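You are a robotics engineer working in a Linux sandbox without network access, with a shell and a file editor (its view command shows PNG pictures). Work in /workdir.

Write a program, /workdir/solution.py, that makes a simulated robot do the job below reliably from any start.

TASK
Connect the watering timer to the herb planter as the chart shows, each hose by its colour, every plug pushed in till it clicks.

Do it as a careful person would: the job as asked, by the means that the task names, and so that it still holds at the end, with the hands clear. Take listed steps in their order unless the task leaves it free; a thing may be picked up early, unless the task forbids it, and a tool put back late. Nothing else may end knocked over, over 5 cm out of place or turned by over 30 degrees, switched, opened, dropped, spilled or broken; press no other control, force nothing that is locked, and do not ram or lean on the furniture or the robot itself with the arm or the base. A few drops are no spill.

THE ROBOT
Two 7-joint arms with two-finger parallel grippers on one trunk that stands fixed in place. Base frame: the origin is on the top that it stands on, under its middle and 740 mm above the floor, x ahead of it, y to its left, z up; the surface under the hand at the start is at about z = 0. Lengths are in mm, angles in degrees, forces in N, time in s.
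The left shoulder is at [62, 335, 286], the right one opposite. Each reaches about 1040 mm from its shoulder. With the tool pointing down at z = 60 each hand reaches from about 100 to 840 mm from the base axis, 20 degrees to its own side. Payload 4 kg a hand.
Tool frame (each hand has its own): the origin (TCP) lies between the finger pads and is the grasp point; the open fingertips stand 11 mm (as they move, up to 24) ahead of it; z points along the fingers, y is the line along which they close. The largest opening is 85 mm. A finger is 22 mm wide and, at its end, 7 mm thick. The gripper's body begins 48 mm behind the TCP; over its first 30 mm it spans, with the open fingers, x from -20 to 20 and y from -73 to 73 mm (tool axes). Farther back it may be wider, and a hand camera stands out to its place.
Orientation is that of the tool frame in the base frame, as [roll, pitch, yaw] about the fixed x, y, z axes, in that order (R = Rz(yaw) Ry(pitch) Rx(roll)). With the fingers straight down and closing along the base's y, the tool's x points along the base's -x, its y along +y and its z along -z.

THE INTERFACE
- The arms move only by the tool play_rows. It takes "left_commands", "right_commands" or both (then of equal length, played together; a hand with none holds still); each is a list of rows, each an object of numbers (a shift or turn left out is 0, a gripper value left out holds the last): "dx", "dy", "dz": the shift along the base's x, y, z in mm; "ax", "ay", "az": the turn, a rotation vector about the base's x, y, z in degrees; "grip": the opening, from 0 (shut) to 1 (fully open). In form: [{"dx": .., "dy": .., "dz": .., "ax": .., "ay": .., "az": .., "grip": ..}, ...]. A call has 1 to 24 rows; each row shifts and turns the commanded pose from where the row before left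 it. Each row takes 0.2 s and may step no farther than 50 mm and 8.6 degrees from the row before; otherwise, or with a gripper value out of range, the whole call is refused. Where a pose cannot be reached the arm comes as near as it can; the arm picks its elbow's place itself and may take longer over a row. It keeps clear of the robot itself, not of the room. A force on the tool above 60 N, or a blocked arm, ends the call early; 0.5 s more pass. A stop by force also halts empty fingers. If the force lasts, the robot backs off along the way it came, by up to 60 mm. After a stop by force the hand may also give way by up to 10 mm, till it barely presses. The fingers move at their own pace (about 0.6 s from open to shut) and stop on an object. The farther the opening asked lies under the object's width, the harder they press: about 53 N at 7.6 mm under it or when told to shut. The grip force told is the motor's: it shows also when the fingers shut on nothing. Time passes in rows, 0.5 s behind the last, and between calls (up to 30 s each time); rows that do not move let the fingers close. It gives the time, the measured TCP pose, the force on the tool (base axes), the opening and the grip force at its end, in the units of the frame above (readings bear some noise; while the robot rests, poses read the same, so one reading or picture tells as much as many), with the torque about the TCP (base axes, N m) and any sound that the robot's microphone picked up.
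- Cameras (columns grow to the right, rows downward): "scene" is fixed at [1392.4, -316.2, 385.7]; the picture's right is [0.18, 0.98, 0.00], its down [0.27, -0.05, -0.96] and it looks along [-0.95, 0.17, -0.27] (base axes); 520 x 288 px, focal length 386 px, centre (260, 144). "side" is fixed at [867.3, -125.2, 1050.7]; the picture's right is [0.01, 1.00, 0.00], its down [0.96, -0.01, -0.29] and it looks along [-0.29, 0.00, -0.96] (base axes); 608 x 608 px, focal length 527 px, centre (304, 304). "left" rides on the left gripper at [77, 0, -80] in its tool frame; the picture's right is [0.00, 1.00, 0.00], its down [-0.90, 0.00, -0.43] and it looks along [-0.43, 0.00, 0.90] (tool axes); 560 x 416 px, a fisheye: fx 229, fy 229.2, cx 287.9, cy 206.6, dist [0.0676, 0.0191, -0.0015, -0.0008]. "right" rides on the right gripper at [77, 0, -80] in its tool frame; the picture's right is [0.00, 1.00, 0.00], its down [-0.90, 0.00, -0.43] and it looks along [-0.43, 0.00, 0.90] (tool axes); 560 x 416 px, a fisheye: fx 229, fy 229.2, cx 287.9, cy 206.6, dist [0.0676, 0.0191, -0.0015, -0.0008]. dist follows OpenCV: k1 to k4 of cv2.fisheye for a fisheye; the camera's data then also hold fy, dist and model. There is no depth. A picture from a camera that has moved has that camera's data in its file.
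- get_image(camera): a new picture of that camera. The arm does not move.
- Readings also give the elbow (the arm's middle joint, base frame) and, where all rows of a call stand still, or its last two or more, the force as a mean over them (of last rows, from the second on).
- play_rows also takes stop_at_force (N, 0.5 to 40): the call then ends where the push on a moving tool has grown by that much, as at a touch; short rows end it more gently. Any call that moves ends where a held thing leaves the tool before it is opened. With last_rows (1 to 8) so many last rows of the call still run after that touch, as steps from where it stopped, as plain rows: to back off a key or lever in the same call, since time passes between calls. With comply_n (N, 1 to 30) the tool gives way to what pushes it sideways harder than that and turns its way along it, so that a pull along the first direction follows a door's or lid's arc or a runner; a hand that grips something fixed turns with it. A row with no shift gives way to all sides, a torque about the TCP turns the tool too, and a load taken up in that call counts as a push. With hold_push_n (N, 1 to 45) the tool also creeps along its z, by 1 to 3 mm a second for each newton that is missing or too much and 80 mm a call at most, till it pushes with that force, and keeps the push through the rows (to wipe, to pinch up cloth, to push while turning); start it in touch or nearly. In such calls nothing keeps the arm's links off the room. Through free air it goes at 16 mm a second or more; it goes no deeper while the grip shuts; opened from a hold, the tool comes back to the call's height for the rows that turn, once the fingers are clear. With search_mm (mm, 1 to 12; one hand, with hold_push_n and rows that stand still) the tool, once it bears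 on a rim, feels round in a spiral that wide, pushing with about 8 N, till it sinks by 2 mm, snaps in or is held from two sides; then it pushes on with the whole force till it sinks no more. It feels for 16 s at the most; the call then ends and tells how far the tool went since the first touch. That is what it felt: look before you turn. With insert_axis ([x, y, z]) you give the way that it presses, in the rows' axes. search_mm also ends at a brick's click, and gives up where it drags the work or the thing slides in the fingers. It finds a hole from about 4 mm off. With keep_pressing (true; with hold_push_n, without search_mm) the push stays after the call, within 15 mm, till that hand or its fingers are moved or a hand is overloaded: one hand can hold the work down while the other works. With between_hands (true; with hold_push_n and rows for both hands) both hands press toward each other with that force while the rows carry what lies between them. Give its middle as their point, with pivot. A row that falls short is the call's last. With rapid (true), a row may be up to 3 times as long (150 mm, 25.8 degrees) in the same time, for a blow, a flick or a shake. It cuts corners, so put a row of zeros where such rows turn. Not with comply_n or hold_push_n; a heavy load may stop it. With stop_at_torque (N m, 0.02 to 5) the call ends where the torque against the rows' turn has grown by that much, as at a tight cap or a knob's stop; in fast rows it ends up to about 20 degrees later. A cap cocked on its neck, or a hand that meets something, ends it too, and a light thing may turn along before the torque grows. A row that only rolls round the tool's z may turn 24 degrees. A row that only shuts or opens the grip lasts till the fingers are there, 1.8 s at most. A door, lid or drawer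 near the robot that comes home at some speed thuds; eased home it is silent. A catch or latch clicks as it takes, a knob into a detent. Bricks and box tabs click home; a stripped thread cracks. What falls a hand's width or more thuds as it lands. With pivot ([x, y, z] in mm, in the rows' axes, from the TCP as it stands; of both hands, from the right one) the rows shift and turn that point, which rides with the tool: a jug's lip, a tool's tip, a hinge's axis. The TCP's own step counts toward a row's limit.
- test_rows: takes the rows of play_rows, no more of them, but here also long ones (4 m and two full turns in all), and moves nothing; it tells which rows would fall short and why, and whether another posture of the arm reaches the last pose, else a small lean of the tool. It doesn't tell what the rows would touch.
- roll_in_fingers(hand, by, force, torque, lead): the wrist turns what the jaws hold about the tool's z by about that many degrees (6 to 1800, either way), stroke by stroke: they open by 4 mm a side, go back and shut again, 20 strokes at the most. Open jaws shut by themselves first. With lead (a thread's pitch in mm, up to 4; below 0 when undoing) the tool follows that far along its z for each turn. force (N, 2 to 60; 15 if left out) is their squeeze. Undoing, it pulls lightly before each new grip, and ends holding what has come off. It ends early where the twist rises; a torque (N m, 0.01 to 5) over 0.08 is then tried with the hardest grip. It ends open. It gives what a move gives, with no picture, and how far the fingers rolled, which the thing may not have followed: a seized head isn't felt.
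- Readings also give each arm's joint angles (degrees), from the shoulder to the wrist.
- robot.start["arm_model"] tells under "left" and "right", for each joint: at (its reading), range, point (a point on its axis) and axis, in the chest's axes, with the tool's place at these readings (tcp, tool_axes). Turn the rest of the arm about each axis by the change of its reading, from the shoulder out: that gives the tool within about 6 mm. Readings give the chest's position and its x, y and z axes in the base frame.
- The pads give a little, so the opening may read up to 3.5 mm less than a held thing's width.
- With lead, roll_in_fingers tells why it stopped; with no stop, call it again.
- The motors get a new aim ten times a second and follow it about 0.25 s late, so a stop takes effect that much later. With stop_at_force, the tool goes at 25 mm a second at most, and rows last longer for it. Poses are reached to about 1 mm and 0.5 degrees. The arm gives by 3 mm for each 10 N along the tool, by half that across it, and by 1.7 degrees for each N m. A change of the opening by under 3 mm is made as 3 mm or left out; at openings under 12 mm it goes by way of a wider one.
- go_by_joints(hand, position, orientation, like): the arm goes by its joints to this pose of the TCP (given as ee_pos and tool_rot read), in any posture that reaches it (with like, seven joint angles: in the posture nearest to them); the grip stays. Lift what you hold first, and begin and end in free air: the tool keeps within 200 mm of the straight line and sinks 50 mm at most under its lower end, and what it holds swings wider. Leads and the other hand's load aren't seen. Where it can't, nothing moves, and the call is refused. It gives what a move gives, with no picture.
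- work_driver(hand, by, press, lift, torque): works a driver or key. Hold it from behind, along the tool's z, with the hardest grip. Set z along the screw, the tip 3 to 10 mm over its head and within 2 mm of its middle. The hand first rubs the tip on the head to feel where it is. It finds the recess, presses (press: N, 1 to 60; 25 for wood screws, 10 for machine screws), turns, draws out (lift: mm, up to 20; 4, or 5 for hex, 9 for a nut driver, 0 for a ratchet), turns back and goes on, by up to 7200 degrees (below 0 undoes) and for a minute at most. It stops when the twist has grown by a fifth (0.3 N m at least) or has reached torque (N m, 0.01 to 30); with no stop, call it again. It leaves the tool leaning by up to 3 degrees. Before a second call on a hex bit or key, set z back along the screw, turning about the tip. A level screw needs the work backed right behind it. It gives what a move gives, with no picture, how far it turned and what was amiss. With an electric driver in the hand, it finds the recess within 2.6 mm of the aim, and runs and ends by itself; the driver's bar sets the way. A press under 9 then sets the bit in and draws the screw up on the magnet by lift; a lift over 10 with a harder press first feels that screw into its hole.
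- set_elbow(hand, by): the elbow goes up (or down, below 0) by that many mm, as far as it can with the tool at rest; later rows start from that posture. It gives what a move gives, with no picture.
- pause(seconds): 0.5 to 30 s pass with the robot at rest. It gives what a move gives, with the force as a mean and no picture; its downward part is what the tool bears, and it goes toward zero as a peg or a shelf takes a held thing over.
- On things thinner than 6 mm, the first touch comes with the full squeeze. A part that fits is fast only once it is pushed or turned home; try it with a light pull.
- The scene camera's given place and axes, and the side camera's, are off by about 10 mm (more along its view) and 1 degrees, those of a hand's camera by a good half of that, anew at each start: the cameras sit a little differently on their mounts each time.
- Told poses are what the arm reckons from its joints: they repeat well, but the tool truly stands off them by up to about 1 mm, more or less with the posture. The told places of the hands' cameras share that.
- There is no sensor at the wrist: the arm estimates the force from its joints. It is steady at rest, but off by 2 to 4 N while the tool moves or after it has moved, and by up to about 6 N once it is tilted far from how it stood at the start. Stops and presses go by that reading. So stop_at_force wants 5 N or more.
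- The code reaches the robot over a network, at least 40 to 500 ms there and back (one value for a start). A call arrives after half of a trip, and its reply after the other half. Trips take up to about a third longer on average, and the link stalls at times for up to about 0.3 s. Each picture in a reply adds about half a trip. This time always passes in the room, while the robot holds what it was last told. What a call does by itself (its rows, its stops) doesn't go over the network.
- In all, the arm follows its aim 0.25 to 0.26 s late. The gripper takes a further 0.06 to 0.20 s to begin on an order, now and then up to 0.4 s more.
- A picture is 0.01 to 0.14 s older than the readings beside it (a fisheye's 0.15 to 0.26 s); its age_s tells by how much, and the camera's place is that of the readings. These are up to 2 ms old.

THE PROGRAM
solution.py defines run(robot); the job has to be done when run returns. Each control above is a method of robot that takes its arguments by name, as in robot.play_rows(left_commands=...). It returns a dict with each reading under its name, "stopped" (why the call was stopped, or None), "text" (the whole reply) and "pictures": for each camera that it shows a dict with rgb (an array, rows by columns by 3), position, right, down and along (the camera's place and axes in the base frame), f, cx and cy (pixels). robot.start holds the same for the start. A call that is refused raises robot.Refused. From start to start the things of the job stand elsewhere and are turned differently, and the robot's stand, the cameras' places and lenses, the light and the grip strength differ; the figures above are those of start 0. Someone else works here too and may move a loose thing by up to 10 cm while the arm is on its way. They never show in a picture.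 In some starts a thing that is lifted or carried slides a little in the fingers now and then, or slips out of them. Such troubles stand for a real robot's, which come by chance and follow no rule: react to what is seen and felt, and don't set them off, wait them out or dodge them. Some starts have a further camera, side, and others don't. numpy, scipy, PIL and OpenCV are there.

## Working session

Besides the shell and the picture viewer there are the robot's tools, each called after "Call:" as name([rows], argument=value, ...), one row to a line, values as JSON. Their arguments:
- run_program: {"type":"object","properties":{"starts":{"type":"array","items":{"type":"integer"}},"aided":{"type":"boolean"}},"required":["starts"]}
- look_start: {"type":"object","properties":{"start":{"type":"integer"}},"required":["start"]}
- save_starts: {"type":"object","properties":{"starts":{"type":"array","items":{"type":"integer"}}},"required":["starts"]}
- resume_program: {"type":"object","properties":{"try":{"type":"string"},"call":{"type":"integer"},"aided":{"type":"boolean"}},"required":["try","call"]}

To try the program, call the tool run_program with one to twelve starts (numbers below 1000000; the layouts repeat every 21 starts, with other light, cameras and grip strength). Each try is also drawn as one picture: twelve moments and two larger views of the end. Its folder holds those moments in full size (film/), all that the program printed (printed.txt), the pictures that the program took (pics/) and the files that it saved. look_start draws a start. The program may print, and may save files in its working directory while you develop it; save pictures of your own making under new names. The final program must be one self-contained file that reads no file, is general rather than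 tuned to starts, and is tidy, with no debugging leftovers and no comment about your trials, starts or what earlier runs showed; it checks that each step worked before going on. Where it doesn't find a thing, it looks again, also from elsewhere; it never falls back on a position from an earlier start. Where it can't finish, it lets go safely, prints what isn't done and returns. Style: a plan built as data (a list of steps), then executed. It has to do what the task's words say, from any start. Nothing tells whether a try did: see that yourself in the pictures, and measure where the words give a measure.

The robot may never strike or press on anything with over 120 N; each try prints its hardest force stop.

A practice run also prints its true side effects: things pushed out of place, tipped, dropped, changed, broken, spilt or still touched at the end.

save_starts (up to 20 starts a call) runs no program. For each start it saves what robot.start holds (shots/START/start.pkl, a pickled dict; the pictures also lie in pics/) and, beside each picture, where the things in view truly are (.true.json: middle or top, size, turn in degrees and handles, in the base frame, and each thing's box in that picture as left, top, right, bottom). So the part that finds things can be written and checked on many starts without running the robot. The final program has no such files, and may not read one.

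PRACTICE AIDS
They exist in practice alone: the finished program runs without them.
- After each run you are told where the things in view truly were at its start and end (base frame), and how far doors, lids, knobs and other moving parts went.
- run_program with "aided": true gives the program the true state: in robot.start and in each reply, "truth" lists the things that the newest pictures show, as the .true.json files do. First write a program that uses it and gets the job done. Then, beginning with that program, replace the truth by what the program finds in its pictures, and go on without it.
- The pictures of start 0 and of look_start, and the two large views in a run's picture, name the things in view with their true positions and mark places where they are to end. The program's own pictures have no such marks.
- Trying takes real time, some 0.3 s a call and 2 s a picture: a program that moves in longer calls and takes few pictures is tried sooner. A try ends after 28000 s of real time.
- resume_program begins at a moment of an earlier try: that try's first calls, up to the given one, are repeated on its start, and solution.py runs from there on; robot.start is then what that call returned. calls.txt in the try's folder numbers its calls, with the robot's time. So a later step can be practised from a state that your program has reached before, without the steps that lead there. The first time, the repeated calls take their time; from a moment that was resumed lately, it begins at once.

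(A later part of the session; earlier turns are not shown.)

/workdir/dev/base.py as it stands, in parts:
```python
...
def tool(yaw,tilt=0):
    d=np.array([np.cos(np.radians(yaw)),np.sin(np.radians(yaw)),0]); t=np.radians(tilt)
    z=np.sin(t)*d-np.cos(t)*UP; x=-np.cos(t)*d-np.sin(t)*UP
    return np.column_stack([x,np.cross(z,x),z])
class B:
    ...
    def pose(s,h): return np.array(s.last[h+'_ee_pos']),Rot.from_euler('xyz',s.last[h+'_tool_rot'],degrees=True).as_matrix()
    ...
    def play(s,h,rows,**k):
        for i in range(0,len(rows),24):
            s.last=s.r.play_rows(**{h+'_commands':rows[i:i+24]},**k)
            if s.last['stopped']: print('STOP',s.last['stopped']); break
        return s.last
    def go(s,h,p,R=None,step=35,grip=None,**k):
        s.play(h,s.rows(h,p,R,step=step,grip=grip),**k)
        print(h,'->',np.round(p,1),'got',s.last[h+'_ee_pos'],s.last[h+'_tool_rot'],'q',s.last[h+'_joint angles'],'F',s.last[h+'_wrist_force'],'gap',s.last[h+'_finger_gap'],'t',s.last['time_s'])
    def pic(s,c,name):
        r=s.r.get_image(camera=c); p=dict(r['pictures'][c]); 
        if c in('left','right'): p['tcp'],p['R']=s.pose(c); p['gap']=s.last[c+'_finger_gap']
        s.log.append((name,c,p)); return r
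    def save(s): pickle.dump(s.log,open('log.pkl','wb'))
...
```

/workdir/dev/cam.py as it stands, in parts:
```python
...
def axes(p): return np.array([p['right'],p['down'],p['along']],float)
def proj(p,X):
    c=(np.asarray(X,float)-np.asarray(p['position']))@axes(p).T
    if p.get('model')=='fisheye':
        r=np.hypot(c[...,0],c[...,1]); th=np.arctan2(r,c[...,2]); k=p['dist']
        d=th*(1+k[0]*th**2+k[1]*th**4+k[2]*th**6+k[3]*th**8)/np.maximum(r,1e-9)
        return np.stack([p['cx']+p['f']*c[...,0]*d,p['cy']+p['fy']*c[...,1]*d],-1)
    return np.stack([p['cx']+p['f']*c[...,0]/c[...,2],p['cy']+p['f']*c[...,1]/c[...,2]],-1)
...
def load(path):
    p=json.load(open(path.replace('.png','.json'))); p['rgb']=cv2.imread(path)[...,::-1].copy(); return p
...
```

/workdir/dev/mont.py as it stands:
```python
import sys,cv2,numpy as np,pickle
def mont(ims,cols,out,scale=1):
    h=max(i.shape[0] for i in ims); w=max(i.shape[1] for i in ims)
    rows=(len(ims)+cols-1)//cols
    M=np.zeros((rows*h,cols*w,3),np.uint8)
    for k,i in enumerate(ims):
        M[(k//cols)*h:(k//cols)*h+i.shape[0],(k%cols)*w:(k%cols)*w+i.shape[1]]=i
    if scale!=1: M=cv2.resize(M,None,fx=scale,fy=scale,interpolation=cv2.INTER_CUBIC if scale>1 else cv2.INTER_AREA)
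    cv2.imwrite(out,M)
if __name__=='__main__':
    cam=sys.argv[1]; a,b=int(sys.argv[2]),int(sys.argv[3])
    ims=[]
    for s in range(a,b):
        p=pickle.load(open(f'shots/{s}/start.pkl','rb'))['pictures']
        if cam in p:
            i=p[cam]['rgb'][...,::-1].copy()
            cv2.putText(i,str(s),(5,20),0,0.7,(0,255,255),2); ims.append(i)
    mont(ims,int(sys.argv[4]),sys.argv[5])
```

Call:
run_program(starts=[0,21], aided=true)

```text
start 0: the program ran to its end; ended at 100 s after 62 calls; force stops 0; side effects: none; picture: runs/004_start0/film.png
truly, at the start (base frame, mm): red hose middle [571.0, -129.0, 3.0]; red hose plug middle [784.0, -350.0, 8.0], turned -136.0 degrees; red hose plug middle [359.0, 92.0, 8.0], turned -136.0 degrees; blue hose middle [527.0, -3.0, 3.0]; blue hose plug middle [755.0, -207.0, 8.0], turned -132.0 degrees; blue hose plug middle [298.0, 202.0, 8.0], turned -132.0 degrees; yellow hose middle [448.0, -53.0, 3.0]; yellow hose plug middle [644.0, -289.0, 8.0], turned -140.0 degrees; yellow hose plug middle [252.0, 183.0, 8.0], turned -140.0 degrees; watering chart middle [397.0, -503.0, 133.0], turned 140.0 degrees
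truly, at the end (base frame, mm): red hose middle [571.0, -129.0, 3.0]; red hose plug middle [784.0, -350.0, 8.0], turned -136.0 degrees; red hose plug middle [359.0, 92.0, 8.0], turned -136.0 degrees; blue hose middle [527.0, -3.0, 3.0]; blue hose plug middle [755.0, -207.0, 8.0], turned -132.0 degrees; blue hose plug middle [298.0, 202.0, 8.0], turned -132.0 degrees; yellow hose middle [448.0, -53.0, 3.0]; yellow hose plug middle [644.0, -289.0, 8.0], turned -140.0 degrees; yellow hose plug middle [252.0, 183.0, 8.0], turned -140.0 degrees; watering chart middle [397.0, -503.0, 133.0], turned 140.0 degrees
, -5.2, 82.9, 4.9, 50.8, 34.2] el [364.0, -313.1, 577.0] F [-0.6, -1.6, -0.9] gap 85.3 t 41.7
right -> [ 638.8 -224.2  110. ] got [638.5, -224.1, 109.4] [179.9, -0.1, 45.1] q [7.6, 47.9, -5.2, 70.7, 4.5, 61.5, 31.9] el [370.0, -294.0, 568.0] F [-0.5, -1.5, -0.4] gap 85.3 t 43.7
85.3
51.2
34.1
17.2
0.0
right -> [ 603.4 -259.6  250. ] got [603.6, -259.2, 250.4] [180.0, 0.0, 45.2] q [4.0, 35.3, -6.2, 67.7, 3.7, 77.1, 35.3] el [302.1, -318.1, 630.0] F [-1.5, 1.1, 0.4] gap 85.3 t 57.0
left -> [360.4 -19.6 200. ] got [359.6, -19.3, 199.0] [180.0, 9.8, 45.3] q [36.4, 26.9, -9.2, 93.6, -6.5, 60.0, -86.6] el [215.9, 221.8, 661.0] F [-0.7, 0.9, 0.7] gap 85.3 t 59.6
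left -> [353.4 -26.6 100. ] got [353.9, -26.6, 100.5] [-179.9, 20.0, 45.0] q [27.8, 37.9, -14.3, 100.3, -15.7, 45.9, -73.0] el [290.0, 215.0, 619.1] F [-1.3, 1.5, -0.3] gap 85.3 t 61.8
left -> [346.3 -33.7  60. ] got [345.9, -34.1, 59.9] [180.0, 15.2, 45.0] q [34.4, 40.6, -10.8, 102.5, -13.1, 38.7, -77.4] el [288.0, 179.9, 605.9] F [-0.6, 1.6, 0.3] gap 85.3 t 63.8
left -> [332.1   8.7  90. ] got [332.5, 9.0, 90.1] [179.8, 20.0, 95.0] q [32.6, 27.9, -8.6, 124.7, -37.3, 16.5, -99.8] el [228.0, 229.2, 657.8] F [0.4, 2.1, -1.2] gap 85.3 t 66.8
left -> [360.4   8.7 110. ] got [360.4, 8.2, 110.5] [-179.8, 9.9, 134.7] q [67.8, 28.6, 28.8, 115.2, -27.0, 31.9, -155.8] el [142.9, 143.1, 654.0] F [-1.3, 2.6, -0.8] gap 85.3 t 69.6
left -> [388.7 -47.9  90. ] got [389.6, -47.5, 90.3] [-180.0, 19.8, -4.7] q [33.9, 50.9, -14.9, 74.2, -1.3, 71.2, -39.7] el [332.8, 153.2, 553.1] F [-0.4, 2.2, 0.0] gap 85.3 t 74.8
left -> [388.7 -19.6 110. ] got [387.6, -19.1, 110.6] [-180.0, 10.1, -45.0] q [34.8, 43.6, -20.3, 84.0, 14.1, 65.2, -13.2] el [300.0, 170.0, 592.0] F [-0.7, 0.8, -0.2] gap 85.3 t 77.6
left -> [339.2 -40.8  80. ] got [340.1, -40.8, 79.7] [-180.0, 34.7, 45.1] q [20.7, 45.2, -16.2, 100.3, -31.1, 47.8, -54.6] el [340.0, 230.1, 583.1] F [0.1, 0.7, 0.0] gap 85.3 t 81.6
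left -> [360.4 -19.6  70. ] got [360.5, -20.0, 70.9] [179.9, 0.4, 44.8] q [54.3, 37.6, 8.1, 102.1, -8.1, 40.7, -86.6] el [214.9, 124.0, 619.1] F [-1.3, 0.9, -0.4] gap 85.3 t 84.2
left -> [395.8  15.8 110. ] got [395.7, 15.7, 109.2] [-179.8, 0.0, 44.9] q [49.0, 33.7, 9.0, 100.2, -6.8, 46.8, -81.7] el [218.0, 156.9, 635.0] F [-0.8, 0.0, -2.0] gap 85.3 t 86.2
85.3
51.2
34.3
17.2
0.0
left -> [360.4 -19.6 250. ] got [360.5, -19.7, 250.6] [179.8, 0.0, 45.1] q [55.9, 23.2, 9.9, 87.8, -4.2, 69.1, -90.4] el [158.1, 195.0, 671.9] F [0.2, 0.5, 0.3] gap 85.3 t 99.5

start 21: the program ran to its end; ended at 88 s after 62 calls; force stops 0; side effects: none; picture: runs/004_start21/film.png
truly, at the start (base frame, mm): red hose middle [571.0, -129.0, 3.0]; red hose plug middle [784.0, -350.0, 8.0], turned -136.0 degrees; red hose plug middle [359.0, 92.0, 8.0], turned -136.0 degrees; blue hose middle [527.0, -3.0, 3.0]; blue hose plug middle [755.0, -207.0, 8.0], turned -132.0 degrees; blue hose plug middle [298.0, 202.0, 8.0], turned -132.0 degrees; yellow hose middle [448.0, -53.0, 3.0]; yellow hose plug middle [644.0, -289.0, 8.0], turned -140.0 degrees; yellow hose plug middle [252.0, 183.0, 8.0], turned -140.0 degrees; watering chart middle [397.0, -503.0, 133.0], turned 140.0 degrees
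truly, at the end (base frame, mm): red hose middle [571.0, -129.0, 3.0]; red hose plug middle [784.0, -350.0, 8.0], turned -136.0 degrees; red hose plug middle [359.0, 92.0, 8.0], turned -136.0 degrees; blue hose middle [527.0, -3.0, 3.0]; blue hose plug middle [755.0, -207.0, 8.0], turned -132.0 degrees; blue hose plug middle [298.0, 202.0, 8.0], turned -132.0 degrees; yellow hose middle [448.0, -53.0, 3.0]; yellow hose plug middle [644.0, -289.0, 8.0], turned -140.0 degrees; yellow hose plug middle [252.0, 183.0, 8.0], turned -140.0 degrees; watering chart middle [397.0, -503.0, 133.0], turned 140.0 degrees
.2, 46.4, -5.5, 82.8, 5.1, 51.0, 33.9] el [364.2, -313.1, 577.0] F [0.7, 0.0, 0.3] gap 85.1 t 37.7
right -> [ 638.8 -224.2  110. ] got [638.9, -224.3, 109.3] [-180.0, 0.0, 45.1] q [7.5, 48.0, -5.5, 70.5, 4.7, 61.6, 31.8] el [371.0, -295.1, 567.8] F [0.0, -0.3, -0.6] gap 85.1 t 39.4
85.1
51.3
34.1
17.2
0.0
right -> [ 603.4 -259.6  250. ] got [603.6, -260.4, 249.9] [179.9, -0.1, 45.0] q [3.7, 35.2, -6.4, 68.0, 3.8, 76.8, 35.1] el [301.8, -319.9, 630.1] F [1.2, 0.5, 0.5] gap 85.1 t 50.9
left -> [360.4 -19.6 200. ] got [360.6, -19.4, 199.6] [-179.8, 9.9, 45.1] q [36.2, 27.2, -9.3, 93.1, -6.5, 60.5, -86.4] el [218.0, 221.1, 660.8] F [-1.1, 1.4, 3.9] gap 85.1 t 53.4
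left -> [353.4 -26.6 100. ] got [353.3, -26.3, 101.1] [180.0, 20.0, 44.7] q [27.8, 37.8, -14.4, 100.4, -15.5, 45.9, -73.0] el [289.8, 215.1, 618.8] F [-0.7, 2.2, 3.1] gap 85.1 t 55.2
left -> [346.3 -33.7  60. ] got [346.7, -34.5, 59.8] [179.8, 14.8, 45.3] q [34.8, 40.5, -10.6, 102.6, -12.9, 38.3, -77.9] el [287.0, 179.0, 606.1] F [-1.2, 1.1, 1.8] gap 85.1 t 56.8
left -> [332.1   8.7  90. ] got [332.4, 9.5, 89.6] [-179.9, 20.4, 94.8] q [31.2, 28.1, -9.9, 124.9, -38.0, 16.2, -98.6] el [232.0, 233.1, 657.0] F [-0.7, 1.5, 1.6] gap 85.1 t 59.5
left -> [360.4   8.7 110. ] got [360.1, 8.7, 110.2] [179.8, 9.9, 135.0] q [69.2, 28.8, 30.3, 115.4, -27.6, 32.0, -155.7] el [138.9, 139.8, 652.9] F [-1.1, 1.2, 0.3] gap 85.1 t 61.9
left -> [388.7 -47.9  90. ] got [389.2, -46.7, 89.9] [-179.6, 19.8, -4.7] q [34.5, 50.9, -13.9, 73.9, -1.6, 71.7, -39.4] el [331.1, 149.9, 551.9] F [-2.3, 1.4, 2.2] gap 85.1 t 66.7
left -> [388.7 -19.6 110. ] got [388.4, -20.2, 110.8] [179.9, 10.0, -45.2] q [35.2, 43.5, -19.6, 83.8, 13.6, 65.2, -12.6] el [299.0, 168.0, 592.3] F [-0.3, 1.6, 0.9] gap 85.1 t 69.1
left -> [339.2 -40.8  80. ] got [339.5, -40.6, 79.1] [179.9, 35.0, 45.0] q [20.0, 45.5, -17.1, 100.5, -30.7, 47.4, -54.6] el [343.0, 232.9, 582.1] F [-1.0, 0.3, 2.7] gap 85.1 t 72.8
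left -> [360.4 -19.6  70. ] got [360.0, -19.8, 70.1] [-179.8, 0.1, 44.7] q [54.4, 37.8, 7.9, 101.9, -7.4, 41.1, -87.2] el [215.0, 123.0, 618.0] F [-1.4, 1.8, 0.6] gap 85.1 t 75.0
left -> [395.8  15.8 110. ] got [396.3, 16.3, 110.0] [179.8, -0.2, 45.2] q [48.9, 33.4, 8.7, 100.6, -6.4, 46.3, -82.3] el [216.9, 158.1, 637.0] F [-1.8, 3.7, 1.1] gap 85.1 t 76.7
85.1
51.3
34.3
17.2
0.0
left -> [360.4 -19.6 250. ] got [360.1, -20.0, 249.7] [180.0, 0.1, 45.3] q [55.6, 23.4, 9.5, 87.8, -4.2, 69.1, -90.7] el [159.1, 194.8, 672.0] F [-0.7, 1.1, 3.1] gap 85.1 t 88.2
```

```bash
cd /workdir; head -50 runs/004_start0/printed.txt | cut -c1-220; cd dev; python3 - <<'E'
from cam import *
from mont import mont
np.set_printoptions(suppress=True,linewidth=200,precision=2)
for s in (0,21):
  L=pickle.load(open(f'../runs/004_start{s}/log.pkl','rb'))
  ims=[]
  for n,c,p in L:
    i=p['rgb'][...,::-1].copy(); cv2.putText(i,n,(5,20),0,.7,(0,255,255),2); ims.append(i)
    if s==0: print(n,p['age_s'],p['R'].T@(p['position']-p['tcp']),(axes(p)@p['R']).ravel()*100)
  mont(ims[:12] if s==0 else ims[14:26],4,f'{"a" if s==0 else "b"}.png',.9)
E
```

```text
joints time_s: 9.0
left_ee_pos: [400.2, 180.2, 280.2]
left_tool_rot: [180.0, 0.2, -0.1]
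left_wrist_force: [-1.6, -0.7, -1.0]
left_torque: [0.29, -0.27, -0.03]
left_finger_gap: 85.3
left_grip_force: 0.1
left_joint angles: [15.5, 11.1, -9.6, 99.5, 1.8, 69.8, -25.5]
left_elbow: [138.1, 313.9, 698.9]
right_ee_pos: [368.1, -275.0, 324.9]
right_tool_rot: [180.0, 0.1, 180.0]
right_wrist_force: [0.0, 0.2, -0.2]
right_torque: [-0.02, -0.02, 0.01]
right_finger_gap: 85.3
right_grip_force: 0.2
right_joint angles: [117.0, -31.3, 72.7, 103.9, 29.8, 86.8, 131.1]
right_elbow: [166.1, -515.0, 648.9]
chest position: [0.0, -0.2, 285.6]
chest axes: [[1.0, 0.0, 0.0], [0.0, 1.0, 0.0], [0.0, 0.0, 1.0]]
joints time_s: 15.0
left_ee_pos: [400.3, 180.2, 280.2]
left_tool_rot: [180.0, 0.2, -0.2]
left_wrist_force: [-1.6, -0.6, -0.6]
left_torque: [0.27, -0.27, -0.04]
left_finger_gap: 85.3
left_grip_force: 0.0
left_joint angles: [15.5, 11.1, -9.6, 99.4, 1.8, 69.8, -25.4]
left_elbow: [138.1, 313.9, 698.9]
right_ee_pos: [560.1, -250.3, 279.9]
right_tool_rot: [-180.0, -0.2, 70.1]
right_wrist_force: [0.4, 0.7, 1.5]
right_torque: [-0.33, 0.07, 0.11]
right_finger_gap: 85.3
right_grip_force: 0.0
right_joint angles: [4.1, 28.5, -7.9, 74.0, 3.7, 77.6, 58.3]
right_elbow: [259.9, -321.0, 655.6]
chest position: [0.0, -0.2, 285.6]
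chest axes: [[1.0, 0.0, 0.0], [0.0, 1.0, 0.0], [0.0, 0.0, 1.0]]
right -> [ 603.4 -259.6  200. ] got [603.0, -259.0, 199.9] [180.0, 10.2, 44.7] q [10.8, 43.5, 0.6, 62.4, 5.4, 82.6, 33.3] el [346.1, -280.9, 591.3] F [-1.3, -0.4, -0.3] gap 85.3 t 17.2
right -> [ 596.4 -266.6  100. ] got [596.9, -266.3, 99.9] [179.9, 19.8, 45.1] q [13.8, 54.6, 2.5, 61.5, 8.8, 80.7, 30.5] el [395.1, -253.9, 528.9] F [-0.1, -1.7, 1.6] gap 85.3 t 19.4
right -> [ 589.3 -273.7   60. ] got [588.8, -273.8, 60.4] [-180.0, 15.3, 45.2] q [11.6, 53.4, 1.4, 70.9, 8.0, 68.5, 30.8] el [392.2, -266.9, 536.2] F [-0.5, -1.9, 0.7] gap 85.3 t 21.3
right -> [ 575.1 -231.3   90. ] got [575.5, -231.1, 90.0] [-179.9, 20.0, 94.9] q [18.8, 46.1, -5.3, 82.9, 26.5, 60.4, 57.0] el [348.9, -236.9, 578.0] F [-0.6, -0.6, 1.6] gap 85.3 t 24.3
right -> [ 603.4 -231.3  110. ] got [603.7, -231.0, 109.1] [179.9, 9.9, 135.1] q [2.5, 42.8, -21.2, 86.3, 29.7, 51.9, 98.9] el [344.2, -323.0, 596.0] F [0.4, 0.5, 0.8] gap 85.3 t 27.1
right -> [ 631.7 -287.9   90. ] got [632.2, -288.9, 89.7] [179.9, 19.9, -5.1] q [4.4, 63.6, 5.7, 43.4, -7.1, 92.9, -5.2] el [437.0, -306.1, 472.1] F [1.7, -1.3, 1.7] gap 85.3 t 32.3
right -> [ 631.7 -259.6  110. ] got [631.3, -260.4, 109.7] [-179.8, 10.2, -45.0] q [8.2, 51.1, 11.8, 65.1, -17.3, 72.4, -38.8] el [385.1, -289.1, 548.9] F [0.4, -0.5, 1.4] gap 85.3 t 35.1
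right -> [ 582.2 -280.8   80. ] got [582.3, -279.4, 80.4] [180.0, 34.9, 45.0] q [16.1, 65.5, 2.8, 48.2, 14.6, 96.9, 28.6] el [429.1, -229.2, 459.9] F [1.2, -2.1, 1.2] gap 85.3 t 39.1
right -> [ 603.4 -259.6   70. ] got [603.2, -260.1, 69.5] [179.9, -0.1, 45.1] q [4.2, 46.4, -5.2, 82.9, 4.9, 50.8, 34.2] el [364.0, -313.1, 577.0] F [-0.6, -1.6, -0.9] gap 85.3 t 41.7
right -> [ 638.8 -224.2  110. ] got [638.5, -224.1, 109.4] [179.9, -0.1, 45.1] q [7.6, 47.9, -5.2, 70.7, 4.5, 61.5, 31.9] el [370.0, -294.0, 568.0] F [-0.5, -1.5, -0.4] gap 85.3 t 43.7
85.3
51.2
r0 0.243 [ 77.46   0.23 -80.59] [  0.03 100.     0.01 -90.29   0.04 -42.98 -42.98   0.    90.3 ]
r1 0.249 [ 76.81   0.31 -80.58] [ -0.01 100.     0.01 -90.37  -0.01 -42.8  -42.8   -0.01  90.38]
r2 0.232 [ 77.32   0.41 -80.45] [  0.08 100.    -0.   -90.3    0.07 -42.95 -42.95   0.02  90.3 ]
r3 0.221 [ 76.62   0.36 -80.46] [ -0.14 100.    -0.05 -90.31  -0.14 -42.94 -42.94  -0.02  90.31]
r4 0.221 [ 76.65   0.23 -80.27] [ -0.09 100.    -0.15 -90.24  -0.15 -43.09 -43.09   0.1   90.24]
r5 0.236 [ 77.51  -0.07 -80.49] [  0.11 100.     0.13 -90.33   0.16 -42.91 -42.91  -0.07  90.33]
r6 0.24 [ 76.84  -0.63 -80.48] [  0.04 100.     0.13 -90.28   0.1  -42.99 -42.99  -0.1   90.29]
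r7 0.249 [ 77.07   0.85 -80.59] [ -0.03 100.    -0.02 -90.3   -0.03 -42.96 -42.95   0.01  90.29]
r8 0.24 [ 77.43   0.2  -80.06] [  0.05 100.    -0.03 -90.33   0.04 -42.9  -42.9    0.04  90.34]
rg1 0.234 [ 77.29   0.2  -80.26] [  0.07 100.    -0.03 -90.31   0.05 -42.94 -42.94   0.05  90.31]
rg0.6 0.227 [ 77.14  -0.04 -80.27] [  0.08 100.    -0.02 -90.3    0.08 -42.96 -42.96   0.05  90.31]
rg0.4 0.232 [ 77.29  -0.04 -80.27] [  0.08 100.    -0.03 -90.3    0.08 -42.96 -42.97   0.06  90.31]
rg0.2 0.237 [ 77.21  -0.12 -80.27] [  0.08  99.99  -0.03 -90.3    0.08 -42.96 -42.97   0.06  90.31]
rg0 0.229 [ 77.29  -0.04 -80.27] [  0.08 100.    -0.02 -90.3    0.08 -42.95 -42.96   0.05  90.31]
l0 0.185 [ 76.57  -0.66 -80.2 ] [ -0.07 100.    -0.06 -90.32  -0.08 -42.92 -42.92   0.03  90.32]
l1 0.188 [ 76.66  -0.49 -80.26] [ -0.11 100.    -0.02 -90.35  -0.11 -42.84 -42.84  -0.03  90.36]
l2 0.161 [ 76.7   -0.64 -80.42] [  0.02 100.    -0.09 -90.34  -0.02 -42.88 -42.88   0.08  90.34]
l3 0.18 [ 77.35  -0.1  -80.19] [ -0.14 100.    -0.02 -90.3   -0.14 -42.96 -42.97  -0.05  90.3 ]
l4 0.184 [ 77.62  -0.19 -80.04] [  0.03 100.    -0.11 -90.25  -0.03 -43.09 -43.08   0.11  90.24]
l5 0.175 [ 76.11  -0.69 -79.9 ] [  0.14 100.01  -0.02 -90.31   0.11 -42.95 -42.94   0.07  90.3 ]
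l6 0.172 [ 76.4    0.   -79.94] [  0.07 100.     0.13 -90.27   0.11 -43.05 -43.05  -0.08  90.26]
l7 0.161 [ 76.94  -0.31 -79.79] [ -0.03 100.     0.04 -90.31  -0.01 -42.96 -42.96  -0.05  90.31]
l8 0.166 [ 76.87  -0.48 -79.64] [  0.09 100.     0.06 -90.32   0.11 -42.92 -42.92  -0.01  90.32]
lg1 0.166 [ 76.79  -0.27 -80.1 ] [ -0.05 100.     0.01 -90.31  -0.05 -42.95 -42.95  -0.03  90.31]
lg0.6 0.158 [ 76.79  -0.27 -80.1 ] [ -0.05 100.     0.02 -90.31  -0.05 -42.95 -42.95  -0.05  90.31]
lg0.4 0.163 [ 76.72  -0.2  -80.1 ] [ -0.05 100.     0.01 -90.31  -0.05 -42.95 -42.94  -0.04  90.31]
lg0.2 0.159 [ 76.72  -0.2  -80.1 ] [ -0.05 100.     0.01 -90.31  -0.05 -42.95 -42.95  -0.03  90.31]
lg0 0.158 [ 76.79  -0.27 -80.1 ] [ -0.05 100.     0.01 -90.31  -0.05 -42.95 -42.95  -0.03  90.31]
```

View /workdir/dev/a.png

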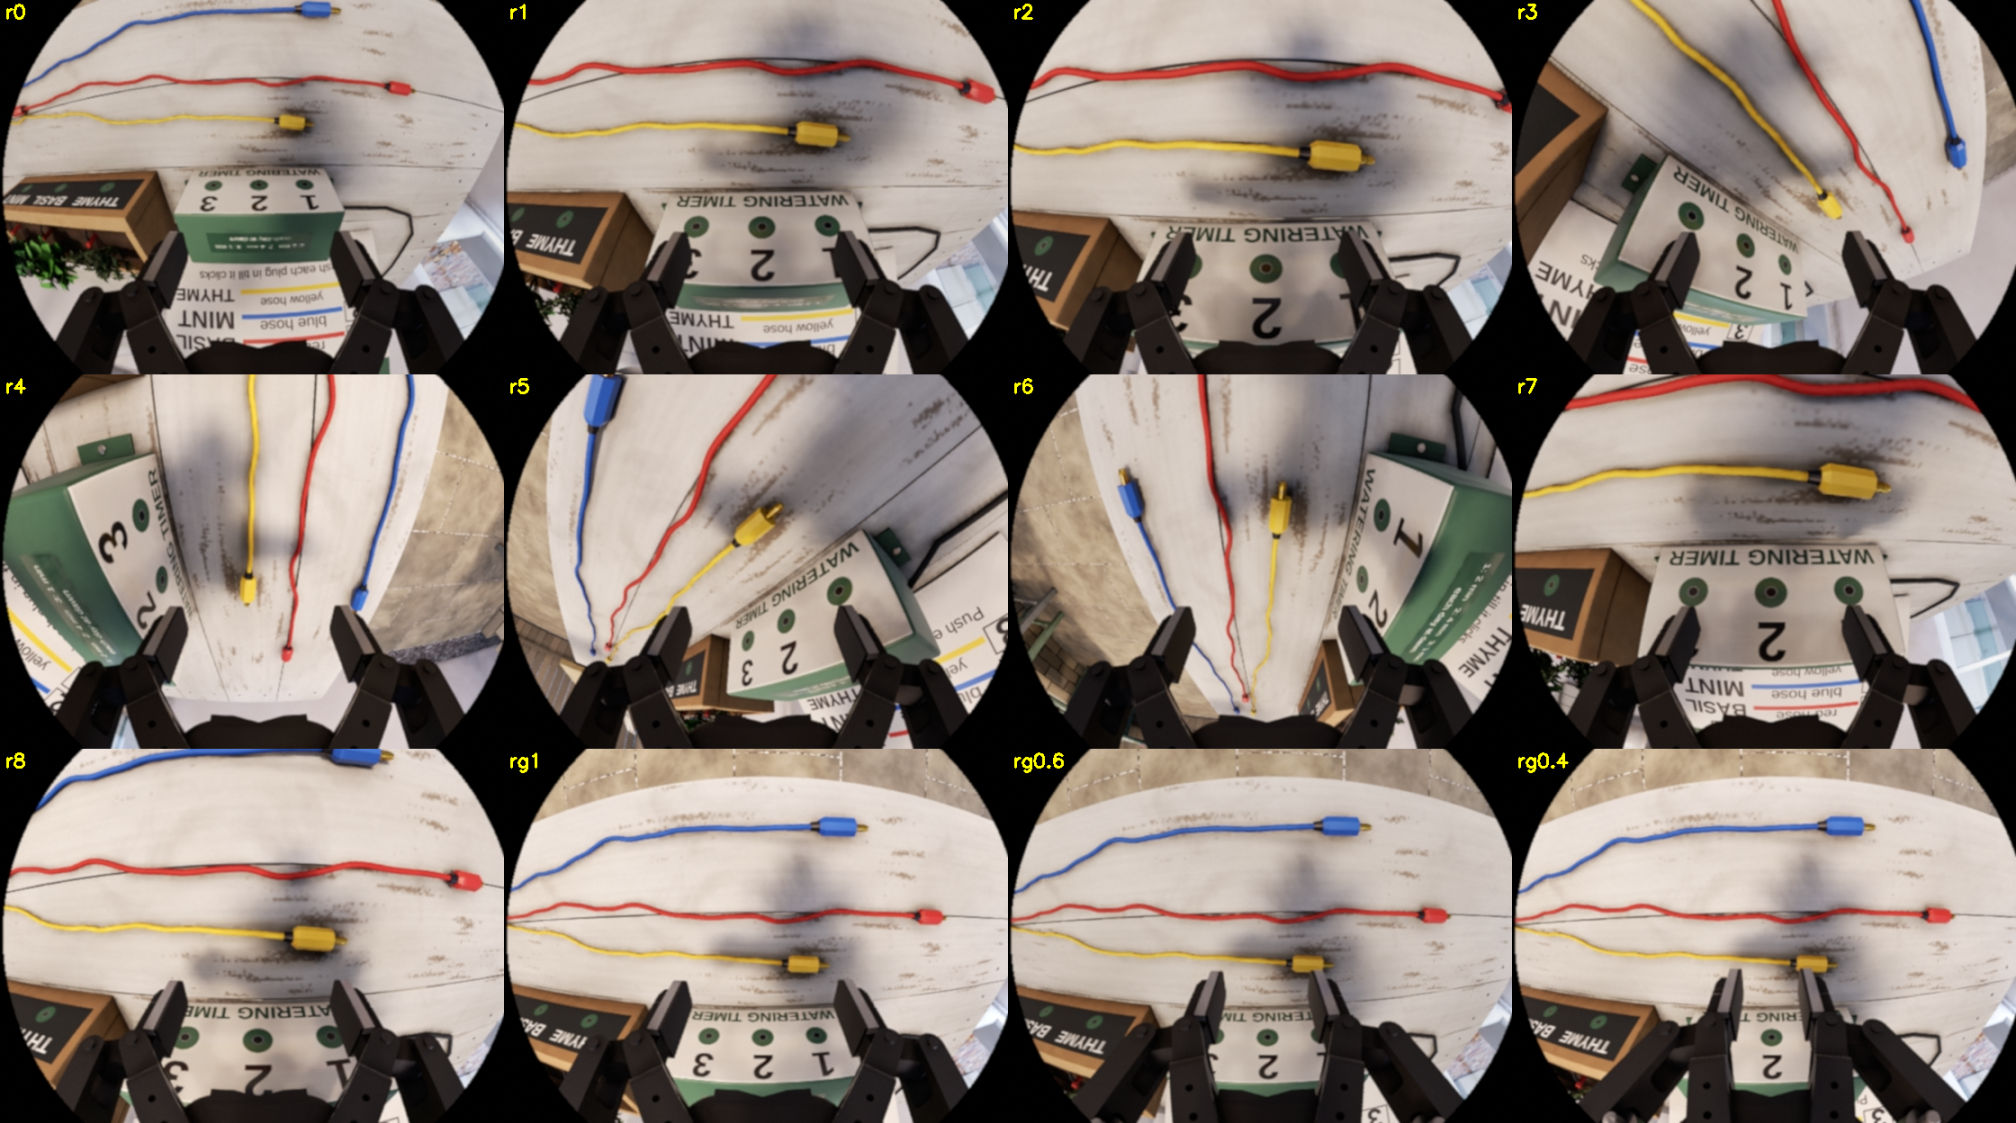

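```bash
cd /workdir/dev; cat > ba.py <<'E'
from cam import *
from scipy.optimize import least_squares
from scipy.spatial.transform import Rotation as Rot
np.set_printoptions(suppress=True,linewidth=200,precision=2)
UP=np.array([0,0,1.])
def sample(p,X):
    uv=proj(p,X).astype(np.float32)
    if 'f32' not in p: p['f32']=p['rgb'].astype(np.float32)
    return cv2.remap(p['f32'],uv[...,0],uv[...,1],cv2.INTER_LINEAR)
def ring(p,c,n):
    u=np.cross(UP,n); c=np.array(c,float)
    g=np.arange(-32,32.1,1.); A,B=np.meshgrid(g,g)
    im=sample(p,c+A[...,None]*u+B[...,None]*UP)
    gr=(im[...,1]-.5*im[...,0]-.5*im[...,2])/(im.mean(-1)+20)
    k=np.arange(-15,15.1); r=np.hypot(*np.meshgrid(k,k)); T=((r<10)&(r>3.5)).astype(np.float32)
    S=cv2.matchTemplate(gr.astype(np.float32),T,cv2.TM_CCOEFF_NORMED)
    j,i=np.unravel_index(S.argmax(),S.shape)
    if S.max()<.6: return None
    c=c+(i-17)*u+(j-17)*UP
    a=np.linspace(0,2*np.pi,48,endpoint=False); D=np.cos(a)[:,None]*u+np.sin(a)[:,None]*UP
    rr=np.arange(6,14.01,.25)
    for it in range(3):
        P=sample(p,c+D[:,None]*rr[None,:,None])
        inn=P[:,:5].mean(1); out=P[:,-5:].mean(1); ax=np.median(inn-out,0)
        con=(inn-out)@ax/(ax@ax)
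        w=((P-out[:,None])@ax)/((inn-out)@ax+1e-6)[:,None]
        e=rr[0]+np.clip(w,-.2,1.2).sum(1)*.25-.125
        ok=(con>.6)&(con<1.5)
        if ok.mean()<.85: return None
        M=np.c_[np.cos(a),np.sin(a),np.ones(48),np.cos(2*a),np.sin(2*a)]
        x=np.linalg.lstsq(M[ok],e[ok],rcond=None)[0]; res=(M@x-e)[ok].std()
        c=c+x[0]*u+x[1]*UP
    if res>.3: return None
    return proj(p,c),x[2],res
def corrected(p,x,use_tcp=False):
    q=dict(p); A=axes(p); pos=np.array(p['position'])
    if use_tcp:
        A0=np.array([[0,1,0],[-.9031,0,-.4295],[-.4295,0,.9031]]); A=A0@p['R'].T; pos=p['tcp']+p['R']@[77,0,-80.2]
    q['position']=pos+x[:3]@A
    B=Rot.from_rotvec(np.radians(x[3:6])).as_matrix().T@A
    q['right'],q['down'],q['along']=B
    return q
if __name__=='__main__':
  n=np.array([.707,.707,0]); u=np.array([.707,-.707,0])
  for s in (0,21):
    L=pickle.load(open(f'../runs/004_start{s}/log.pkl','rb'))
    for h,C,sp in (('right',np.array([561,-302,50.]),60),('left',np.array([318,-62,50.]),110)):
        obs=[]; S0=np.array([C+u*sp*k for k in (1,0,-1)])
        for nm,c,p in L:
            if c!=h or nm[1]=='g' and nm[2:]!='1': continue
            for k in range(3):
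                r=ring(p,S0[k],n)
                if r: obs.append((p,k,r[0],nm,r[1],r[2]))
        for ut in (False,True):
            def f(x):
                return np.concatenate([(proj(corrected(p,x,ut),x[6+3*k:9+3*k])-uv)/.3 for p,k,uv,*_ in obs]+[x[:3]/5,x[3:6]/.6])
            r=least_squares(f,np.r_[np.zeros(6),S0.ravel()])
            sd=np.sqrt(np.diag(np.linalg.inv(r.jac.T@r.jac)))
            S=r.x[6:].reshape(3,3)
            print(s,h,ut,len(obs),'rms',(r.fun[:-6]*.3).std().round(3),r.x[:6],'sd',sd[:9]); print(S.ravel(),np.linalg.norm(np.diff(S,axis=0),axis=1),np.degrees(np.arctan2(*(S[0]-S[2])[1::-1])))
        print([(o[3],o[1],round(o[4],1)) for o in obs])
E
python3 ba.py
```

```text
0 right False 24 rms 0.155 [-0.28 -3.11  1.08 -0.1   0.32  0.2 ] sd [0.34 0.56 0.43 0.08 0.1  0.09 0.18 0.23 0.56]
[ 601.52 -346.32   44.22  558.72 -304.02   44.29  516.14 -261.73   44.39] [60.18 60.01] -44.73434264466738
0 right True 24 rms 0.14 [ 0.5  -2.47  1.7  -0.03  0.05  0.43] sd [0.33 0.55 0.43 0.08 0.1  0.09 0.18 0.23 0.56]
[ 600.34 -346.12   44.25  558.07 -303.73   44.39  515.95 -261.32   44.52] [59.86 59.77] -45.13641376479723
[('r0', 0, np.float64(10.9)), ('r0', 1, np.float64(10.9)), ('r0', 2, np.float64(10.9)), ('r1', 0, np.float64(11.5)), ('r1', 1, np.float64(11.6)), ('r1', 2, np.float64(11.5)), ('r2', 1, np.float64(11.6)), ('r3', 0, np.float64(11.1)), ('r3', 1, np.float64(11.3)), ('r3', 2, np.float64(11.4)), ('r4', 1, np.float64(11.0)), ('r4', 2, np.float64(11.2)), ('r5', 0, np.float64(11.6)), ('r5', 1, np.float64(11.5)), ('r5', 2, np.float64(11.0)), ('r6', 0, np.float64(11.5)), ('r6', 1, np.float64(11.2)), ('r7', 0, np.float64(11.6)), ('r7', 1, np.float64(11.6)), ('r7', 2, np.float64(11.6)), ('r8', 1, np.float64(11.5)), ('rg1', 0, np.float64(11.4)), ('rg1',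 1, np.float64(11.4)), ('rg1', 2, np.float64(11.4))]
0 left False 25 rms 0.216 [-2.78  0.48 -0.09 -0.06  0.53 -0.33] sd [0.29 0.47 0.4  0.07 0.09 0.09 0.25 0.27 0.51]
[ 395.44 -140.79   45.19  317.73  -63.33   45.46  239.94   14.11   45.75] [109.73 109.76] -44.89067706940708
0 left True 25 rms 0.173 [-2.81  0.04  0.12 -0.19  0.54 -0.32] sd [0.29 0.47 0.4  0.07 0.09 0.09 0.25 0.27 0.52]
[ 395.87 -141.48   44.93  317.95  -63.82   45.28  240.28   13.84   45.67] [110.01 109.84] -44.95012339892555
[('l0', 0, np.float64(11.5)), ('l0', 1, np.float64(11.3)), ('l0', 2, np.float64(11.6)), ('l1', 0, np.float64(11.8)), ('l1', 1, np.float64(12.0)), ('l1', 2, np.float64(11.9)), ('l2', 0, np.float64(11.9)), ('l2', 1, np.float64(12.1)), ('l2', 2, np.float64(12.0)), ('l3', 0, np.float64(11.3)), ('l3', 1, np.float64(11.7)), ('l3', 2, np.float64(12.2)), ('l4', 0, np.float64(10.9)), ('l4', 1, np.float64(11.6)), ('l4', 2, np.float64(12.1)), ('l5', 0, np.float64(11.8)), ('l5', 1, np.float64(11.9)), ('l5', 2, np.float64(11.4)), ('l6', 0, np.float64(11.7)), ('l6', 1, np.float64(11.5)), ('l7', 0, np.float64(11.9)), ('l7', 1, np.float64(12.1)), ('l7', 2, np.float64(12.0)), ('l8', 1, np.float64(12.0)), ('lg1', 1, np.float64(11.8))]
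21 right False 22 rms 0.163 [ 5.04 -1.44 -2.   -0.35 -0.1  -0.13] sd [0.35 0.59 0.45 0.09 0.1  0.09 0.2  0.28 0.59]
[ 601.37 -347.15   44.56  558.89 -304.7    44.72  516.63 -262.21   44.77] [60.06 59.93] -45.06622805001002
21 right True 22 rms 0.132 [ 4.7  -1.19 -2.12 -0.37  0.08 -0.11] sd [0.35 0.59 0.45 0.09 0.1  0.09 0.2  0.28 0.59]
[ 600.77 -346.91   44.44  558.15 -304.38   44.42  515.7  -261.92   44.41] [60.21 60.04] -44.97107754656701
[('r0', 0, np.float64(11.3)), ('r0', 1, np.float64(11.3)), ('r0', 2, np.float64(11.2)), ('r1', 1, np.float64(11.6)), ('r1', 2, np.float64(11.6)), ('r2', 1, np.float64(11.6)), ('r3', 0, np.float64(11.1)), ('r3', 1, np.float64(11.2)), ('r3', 2, np.float64(11.3)), ('r4', 1, np.float64(10.8)), ('r4', 2, np.float64(10.9)), ('r5', 1, np.float64(11.9)), ('r5', 2, np.float64(11.6)), ('r6', 0, np.float64(12.0)), ('r6', 1, np.float64(11.8)), ('r7', 0, np.float64(11.6)), ('r7', 1, np.float64(11.6)), ('r7', 2, np.float64(11.6)), ('r8', 1, np.float64(11.7)), ('rg1', 0, np.float64(11.7)), ('rg1', 1, np.float64(11.6)), ('rg1', 2, np.float64(11.7))]
21 left False 23 rms 0.179 [-2.77 -8.23  0.91 -0.3  -0.21  0.06] sd [0.34 0.56 0.48 0.08 0.1  0.1  0.23 0.27 0.6 ]
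[ 396.22 -140.27   45.69  318.61  -63.     45.47  240.92   14.22   45.28] [109.51 109.53] -44.85005646788835
21 left True 23 rms 0.161 [-3.35 -8.22  0.96 -0.35 -0.1  -0.02] sd [0.34 0.56 0.47 0.08 0.1  0.1  0.23 0.27 0.6 ]
[ 396.27 -140.76   45.52  318.63  -63.21   45.64  241.1    13.9    45.56] [109.74 109.35] -44.906097918246545
[('l0', 0, np.float64(11.2)), ('l0', 1, np.float64(11.0)), ('l0', 2, np.float64(11.1)), ('l1', 0, np.float64(11.5)), ('l1', 1, np.float64(11.6)), ('l1', 2, np.float64(11.5)), ('l2', 0, np.float64(11.6)), ('l2', 1, np.float64(11.6)), ('l2', 2, np.float64(11.4)), ('l3', 0, np.float64(11.1)), ('l3', 1, np.float64(11.6)), ('l3', 2, np.float64(11.9)), ('l5', 0, np.float64(11.5)), ('l5', 1, np.float64(11.2)), ('l5', 2, np.float64(11.0)), ('l6', 0, np.float64(11.5)), ('l6', 1, np.float64(11.0)), ('l6', 2, np.float64(10.4)), ('l7', 0, np.float64(11.7)), ('l7', 1, np.float64(11.8)), ('l7', 2, np.float64(11.6)), ('l8', 1, np.float64(11.5)), ('lg1', 1, np.float64(11.5))]
```

```bash
cd /workdir; cat >> dev/base.py <<'E'
def dirv(yaw): return np.array([np.cos(np.radians(yaw)),np.sin(np.radians(yaw)),0])
def _truth(s,col,near=None):
    r=s.r.get_image(camera='side'); s.log.append(('side','side',dict(r['pictures']['side'])))
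    T=[t for t in r['truth'] if t['name']==col+' hose plug']
    if near is not None: T=sorted(T,key=lambda t:np.linalg.norm(np.array(t['centre'])-near))[:1]
    return [(t['centre'],t['yaw'],t['tilt']) for t in T]
B.truth=_truth
def _brief(s,h,tag=''):
    L=s.last; extra={k:v for k,v in L.items() if k not in s.r.start and k not in('truth','pictures') and 'allow' not in k}
    print(tag,L[h+'_ee_pos'],L[h+'_tool_rot'],'F',L[h+'_wrist_force'],'T',L[h+'_torque'],'gap',L[h+'_finger_gap'],L[h+'_grip_force'],L['stopped'],extra)
B.brief=_brief
E
cat dev/base.py > solution.py; cat >> solution.py <<'E'
def run(robot):
    b=B(robot); h='right'
    n=dirv(45); u=dirv(-45)
    T=np.array([558.1,-304,45.]); P=np.array([318.3,-63.5,45.])
    b.jo('left',[400,250,280],tool(180),[20,10,0,100,0,70,-45])
    b.jo('right',[600,-250,200],tool(-60),[10,30,0,70,0,80,100])
    b.go(h,[680,-280,40],tool(-45,0),grip=.19)
    b.play(h,[{'dz':-3}]*8,stop_at_force=6); b.brief(h,'touch'); print(b.last['text'])
    b.go(h,[680,-280,80],tool(-45,0),grip=.4)
    tilt=15
    def pick(c,yaw):
        d=dirv(yaw); R=tool(yaw,tilt); g=np.array(c)-d*10
        tip=g+R[:,2]*((8-1.2-11*np.sin(np.radians(tilt)))/np.cos(np.radians(tilt)))
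        p=tip-R[:,2]*24
        b.go(h,p+UP*50,R,grip=.38); b.pic(h,'pre')
        b.go(h,p,R,step=15); b.pic(h,'down')
        b.play(h,[{'grip':0}]+[{}]*2); b.brief(h,'shut'); b.pic(h,'shut')
        p,R=b.pose(h)
        return R.T@(np.array(c)+d*22.5-p)
    def ins(S,tipT,off,tag):
        R=tool(-135,tilt); p=S+off-R@tipT
        b.go(h,b.pose(h)[0]+UP*50,step=20); b.pic(h,'up')
        b.go(h,p+n*40+UP*10,R,step=20); b.pic(h,'front')
        b.go(h,p+n*4,R,step=10); b.go(h,p+n*4,R); b.pic(h,'near'); b.pic('scene','s')
        for i in range(16):
            b.play(h,[{'dx':-1.5*n[0],'dy':-1.5*n[1]}]+[{}]*2); b.brief(h,'%s %.1f'%(tag,(p-b.pose(h)[0])@n))
            if np.array(b.last[h+'_wrist_force'])@n>45: break
        print(b.last['text'])
        b.pic(h,'in'); print(b.truth(tag,S))
        b.play(h,[{'grip':.35}]+[{}]*2); b.brief(h,'open')
        b.go(h,b.pose(h)[0]+UP*30+n*10,step=15); b.pic(h,'after'); b.go(h,b.pose(h)[0]+UP*60); b.pic(h,'after2'); b.pic('scene','s');print(b.truth(tag))
    t=pick([644,-289,8],-50); print(t); ins(T-u*60,t,np.zeros(3),'yellow')
    c,y,_=b.truth('blue',[755,-207,8])[0]
    t=pick(c,y+90); print(t); ins(T,t,u*1.5,'blue')
    c,y,_=b.truth('red',[784,-350,8])[0]
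    t=pick(c,y+90); print(t); ins(T+u*60,t,UP*1.5,'red')
    b.save()
E
```

```text
(no output)
```

Call:
run_program(starts=[0], aided=true)

```text
start 0: the program ran to its end; ended at 166 s after 124 calls; force stops 0; side effects: none; picture: runs/005_start0/film.png
truly, at the start (base frame, mm): red hose middle [571.0, -129.0, 3.0]; red hose plug middle [784.0, -350.0, 8.0], turned -136.0 degrees; red hose plug middle [359.0, 92.0, 8.0], turned -136.0 degrees; blue hose middle [527.0, -3.0, 3.0]; blue hose plug middle [755.0, -207.0, 8.0], turned -132.0 degrees; blue hose plug middle [298.0, 202.0, 8.0], turned -132.0 degrees; yellow hose middle [448.0, -53.0, 3.0]; yellow hose plug middle [644.0, -289.0, 8.0], turned -140.0 degrees; yellow hose plug middle [252.0, 183.0, 8.0], turned -140.0 degrees; watering chart middle [397.0, -503.0, 133.0], turned 140.0 degrees
truly, at the end (base frame, mm): red hose middle [546.0, -94.0, 12.0]; red hose plug middle [611.0, -336.0, 46.0], turned 136.0 degrees; red hose plug middle [333.0, 115.0, 9.0], turned -136.0 degrees; blue hose middle [519.0, -40.0, 11.0]; blue hose plug middle [568.0, -294.0, 45.0], turned 136.0 degrees; blue hose plug middle [321.0, 184.0, 9.0], turned -129.0 degrees; yellow hose middle [442.0, -18.0, 12.0]; yellow hose plug middle [526.0, -252.0, 46.0], turned 136.0 degrees; yellow hose plug middle [236.0, 202.0, 9.0], turned -143.0 degrees; watering chart middle [397.0, -503.0, 133.0], turned 140.0 degrees
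, -4.82]}
red 8.5 [621.1, -325.7, 66.0] [-180.0, 13.7, 45.3] F [9.6, 3.0, -4.0] T [0.39, -0.01, -0.08] gap 16.1 52.8 None {'left_mean force': [-1.71, -0.03, -1.12], 'right_mean force': [9.48, 2.94, -3.94]}
red 8.6 [621.0, -325.7, 66.0] [-180.0, 13.5, 45.4] F [10.7, 4.3, -4.5] T [0.39, -0.06, -0.06] gap 16.1 52.5 None {'left_mean force': [-1.65, -0.07, -1.15], 'right_mean force': [10.92, 4.32, -4.27]}
red 8.6 [620.9, -325.7, 66.2] [179.9, 13.3, 45.5] F [13.2, 6.3, -5.8] T [0.35, -0.12, -0.05] gap 16.1 52.8 None {'left_mean force': [-1.66, -0.09, -1.17], 'right_mean force': [13.32, 6.15, -5.69]}
red 8.8 [620.8, -325.8, 66.3] [179.8, 13.0, 45.6] F [14.8, 7.2, -6.7] T [0.42, -0.22, -0.08] gap 16.1 53.3 None {'left_mean force': [-1.67, -0.1, -1.18], 'right_mean force': [15.03, 7.22, -6.42]}
red 8.9 [620.7, -325.8, 66.4] [179.9, 13.0, 45.6] F [15.5, 8.2, -6.6] T [0.44, -0.2, -0.1] gap 16.1 52.6 None {'left_mean force': [-1.69, -0.06, -1.18], 'right_mean force': [15.49, 8.34, -6.5]}
time_s: 158.0
left_ee_pos: [400.2, 250.0, 280.3]
left_tool_rot: [-179.9, -0.1, -0.2]
left_wrist_force: [-1.8, -0.3, -1.1]
left_mean force: [-1.69, -0.06, -1.18]
left_torque: [0.24, -0.21, 0.0]
left_finger_gap: 85.3
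left_grip_force: 0.0
left_joint angles: [-6.0, 8.8, -22.1, 102.9, 3.7, 68.9, -17.0]
left_elbow: [121.1, 341.9, 701.9]
right_ee_pos: [620.7, -325.8, 66.4]
right_tool_rot: [179.9, 13.0, 45.6]
right_wrist_force: [15.5, 8.2, -6.6]
right_mean force: [15.49, 8.34, -6.5]
right_torque: [0.44, -0.2, -0.1]
right_finger_gap: 16.1
right_grip_force: 52.6
right_joint angles: [12.1, 54.7, 15.1, 67.2, -3.5, 68.5, 44.9]
right_elbow: [397.9, -262.9, 528.1]
right joints allow a turn about the tool's z of: [250.0, -160.0]
chest position: [0.0, -0.2, 285.6]
chest axes: [[1.0, 0.0, -0.0001], [0.0, 1.0, 0.0001], [0.0001, -0.0001, 1.0]]
[([611.0, -336.0, 46.0], 136.0, 87)]
open [620.8, -325.7, 66.4] [179.9, 12.9, 45.6] F [0.8, -2.2, -0.2] T [0.16, 0.28, -0.32] gap 29.6 0.1 None {'left_mean force': [-1.82, -0.3, -1.14], 'right_mean force': [1.0, -1.88, -0.39]}
right -> [ 627.9 -318.6   96.4] got [619.6, -327.2, 96.2] [179.9, 14.7, 44.6] q [12.4, 53.6, 15.7, 63.9, -2.7, 74.4, 43.8] el [393.1, -261.9, 534.0] F [-1.5, -1.7, -1.3] gap 29.6 t 162.7
right -> [ 619.6 -327.2  156.2] got [619.6, -326.9, 156.5] [179.9, 14.7, 44.6] q [12.2, 49.9, 15.7, 59.8, -1.8, 82.0, 44.2] el [377.2, -267.0, 555.0] F [-0.1, -1.0, 0.4] gap 29.6 t 164.7
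[([611.0, -336.0, 46.0], 136.0, 88), ([333.0, 115.0, 9.0], -136.0, 90)]
```

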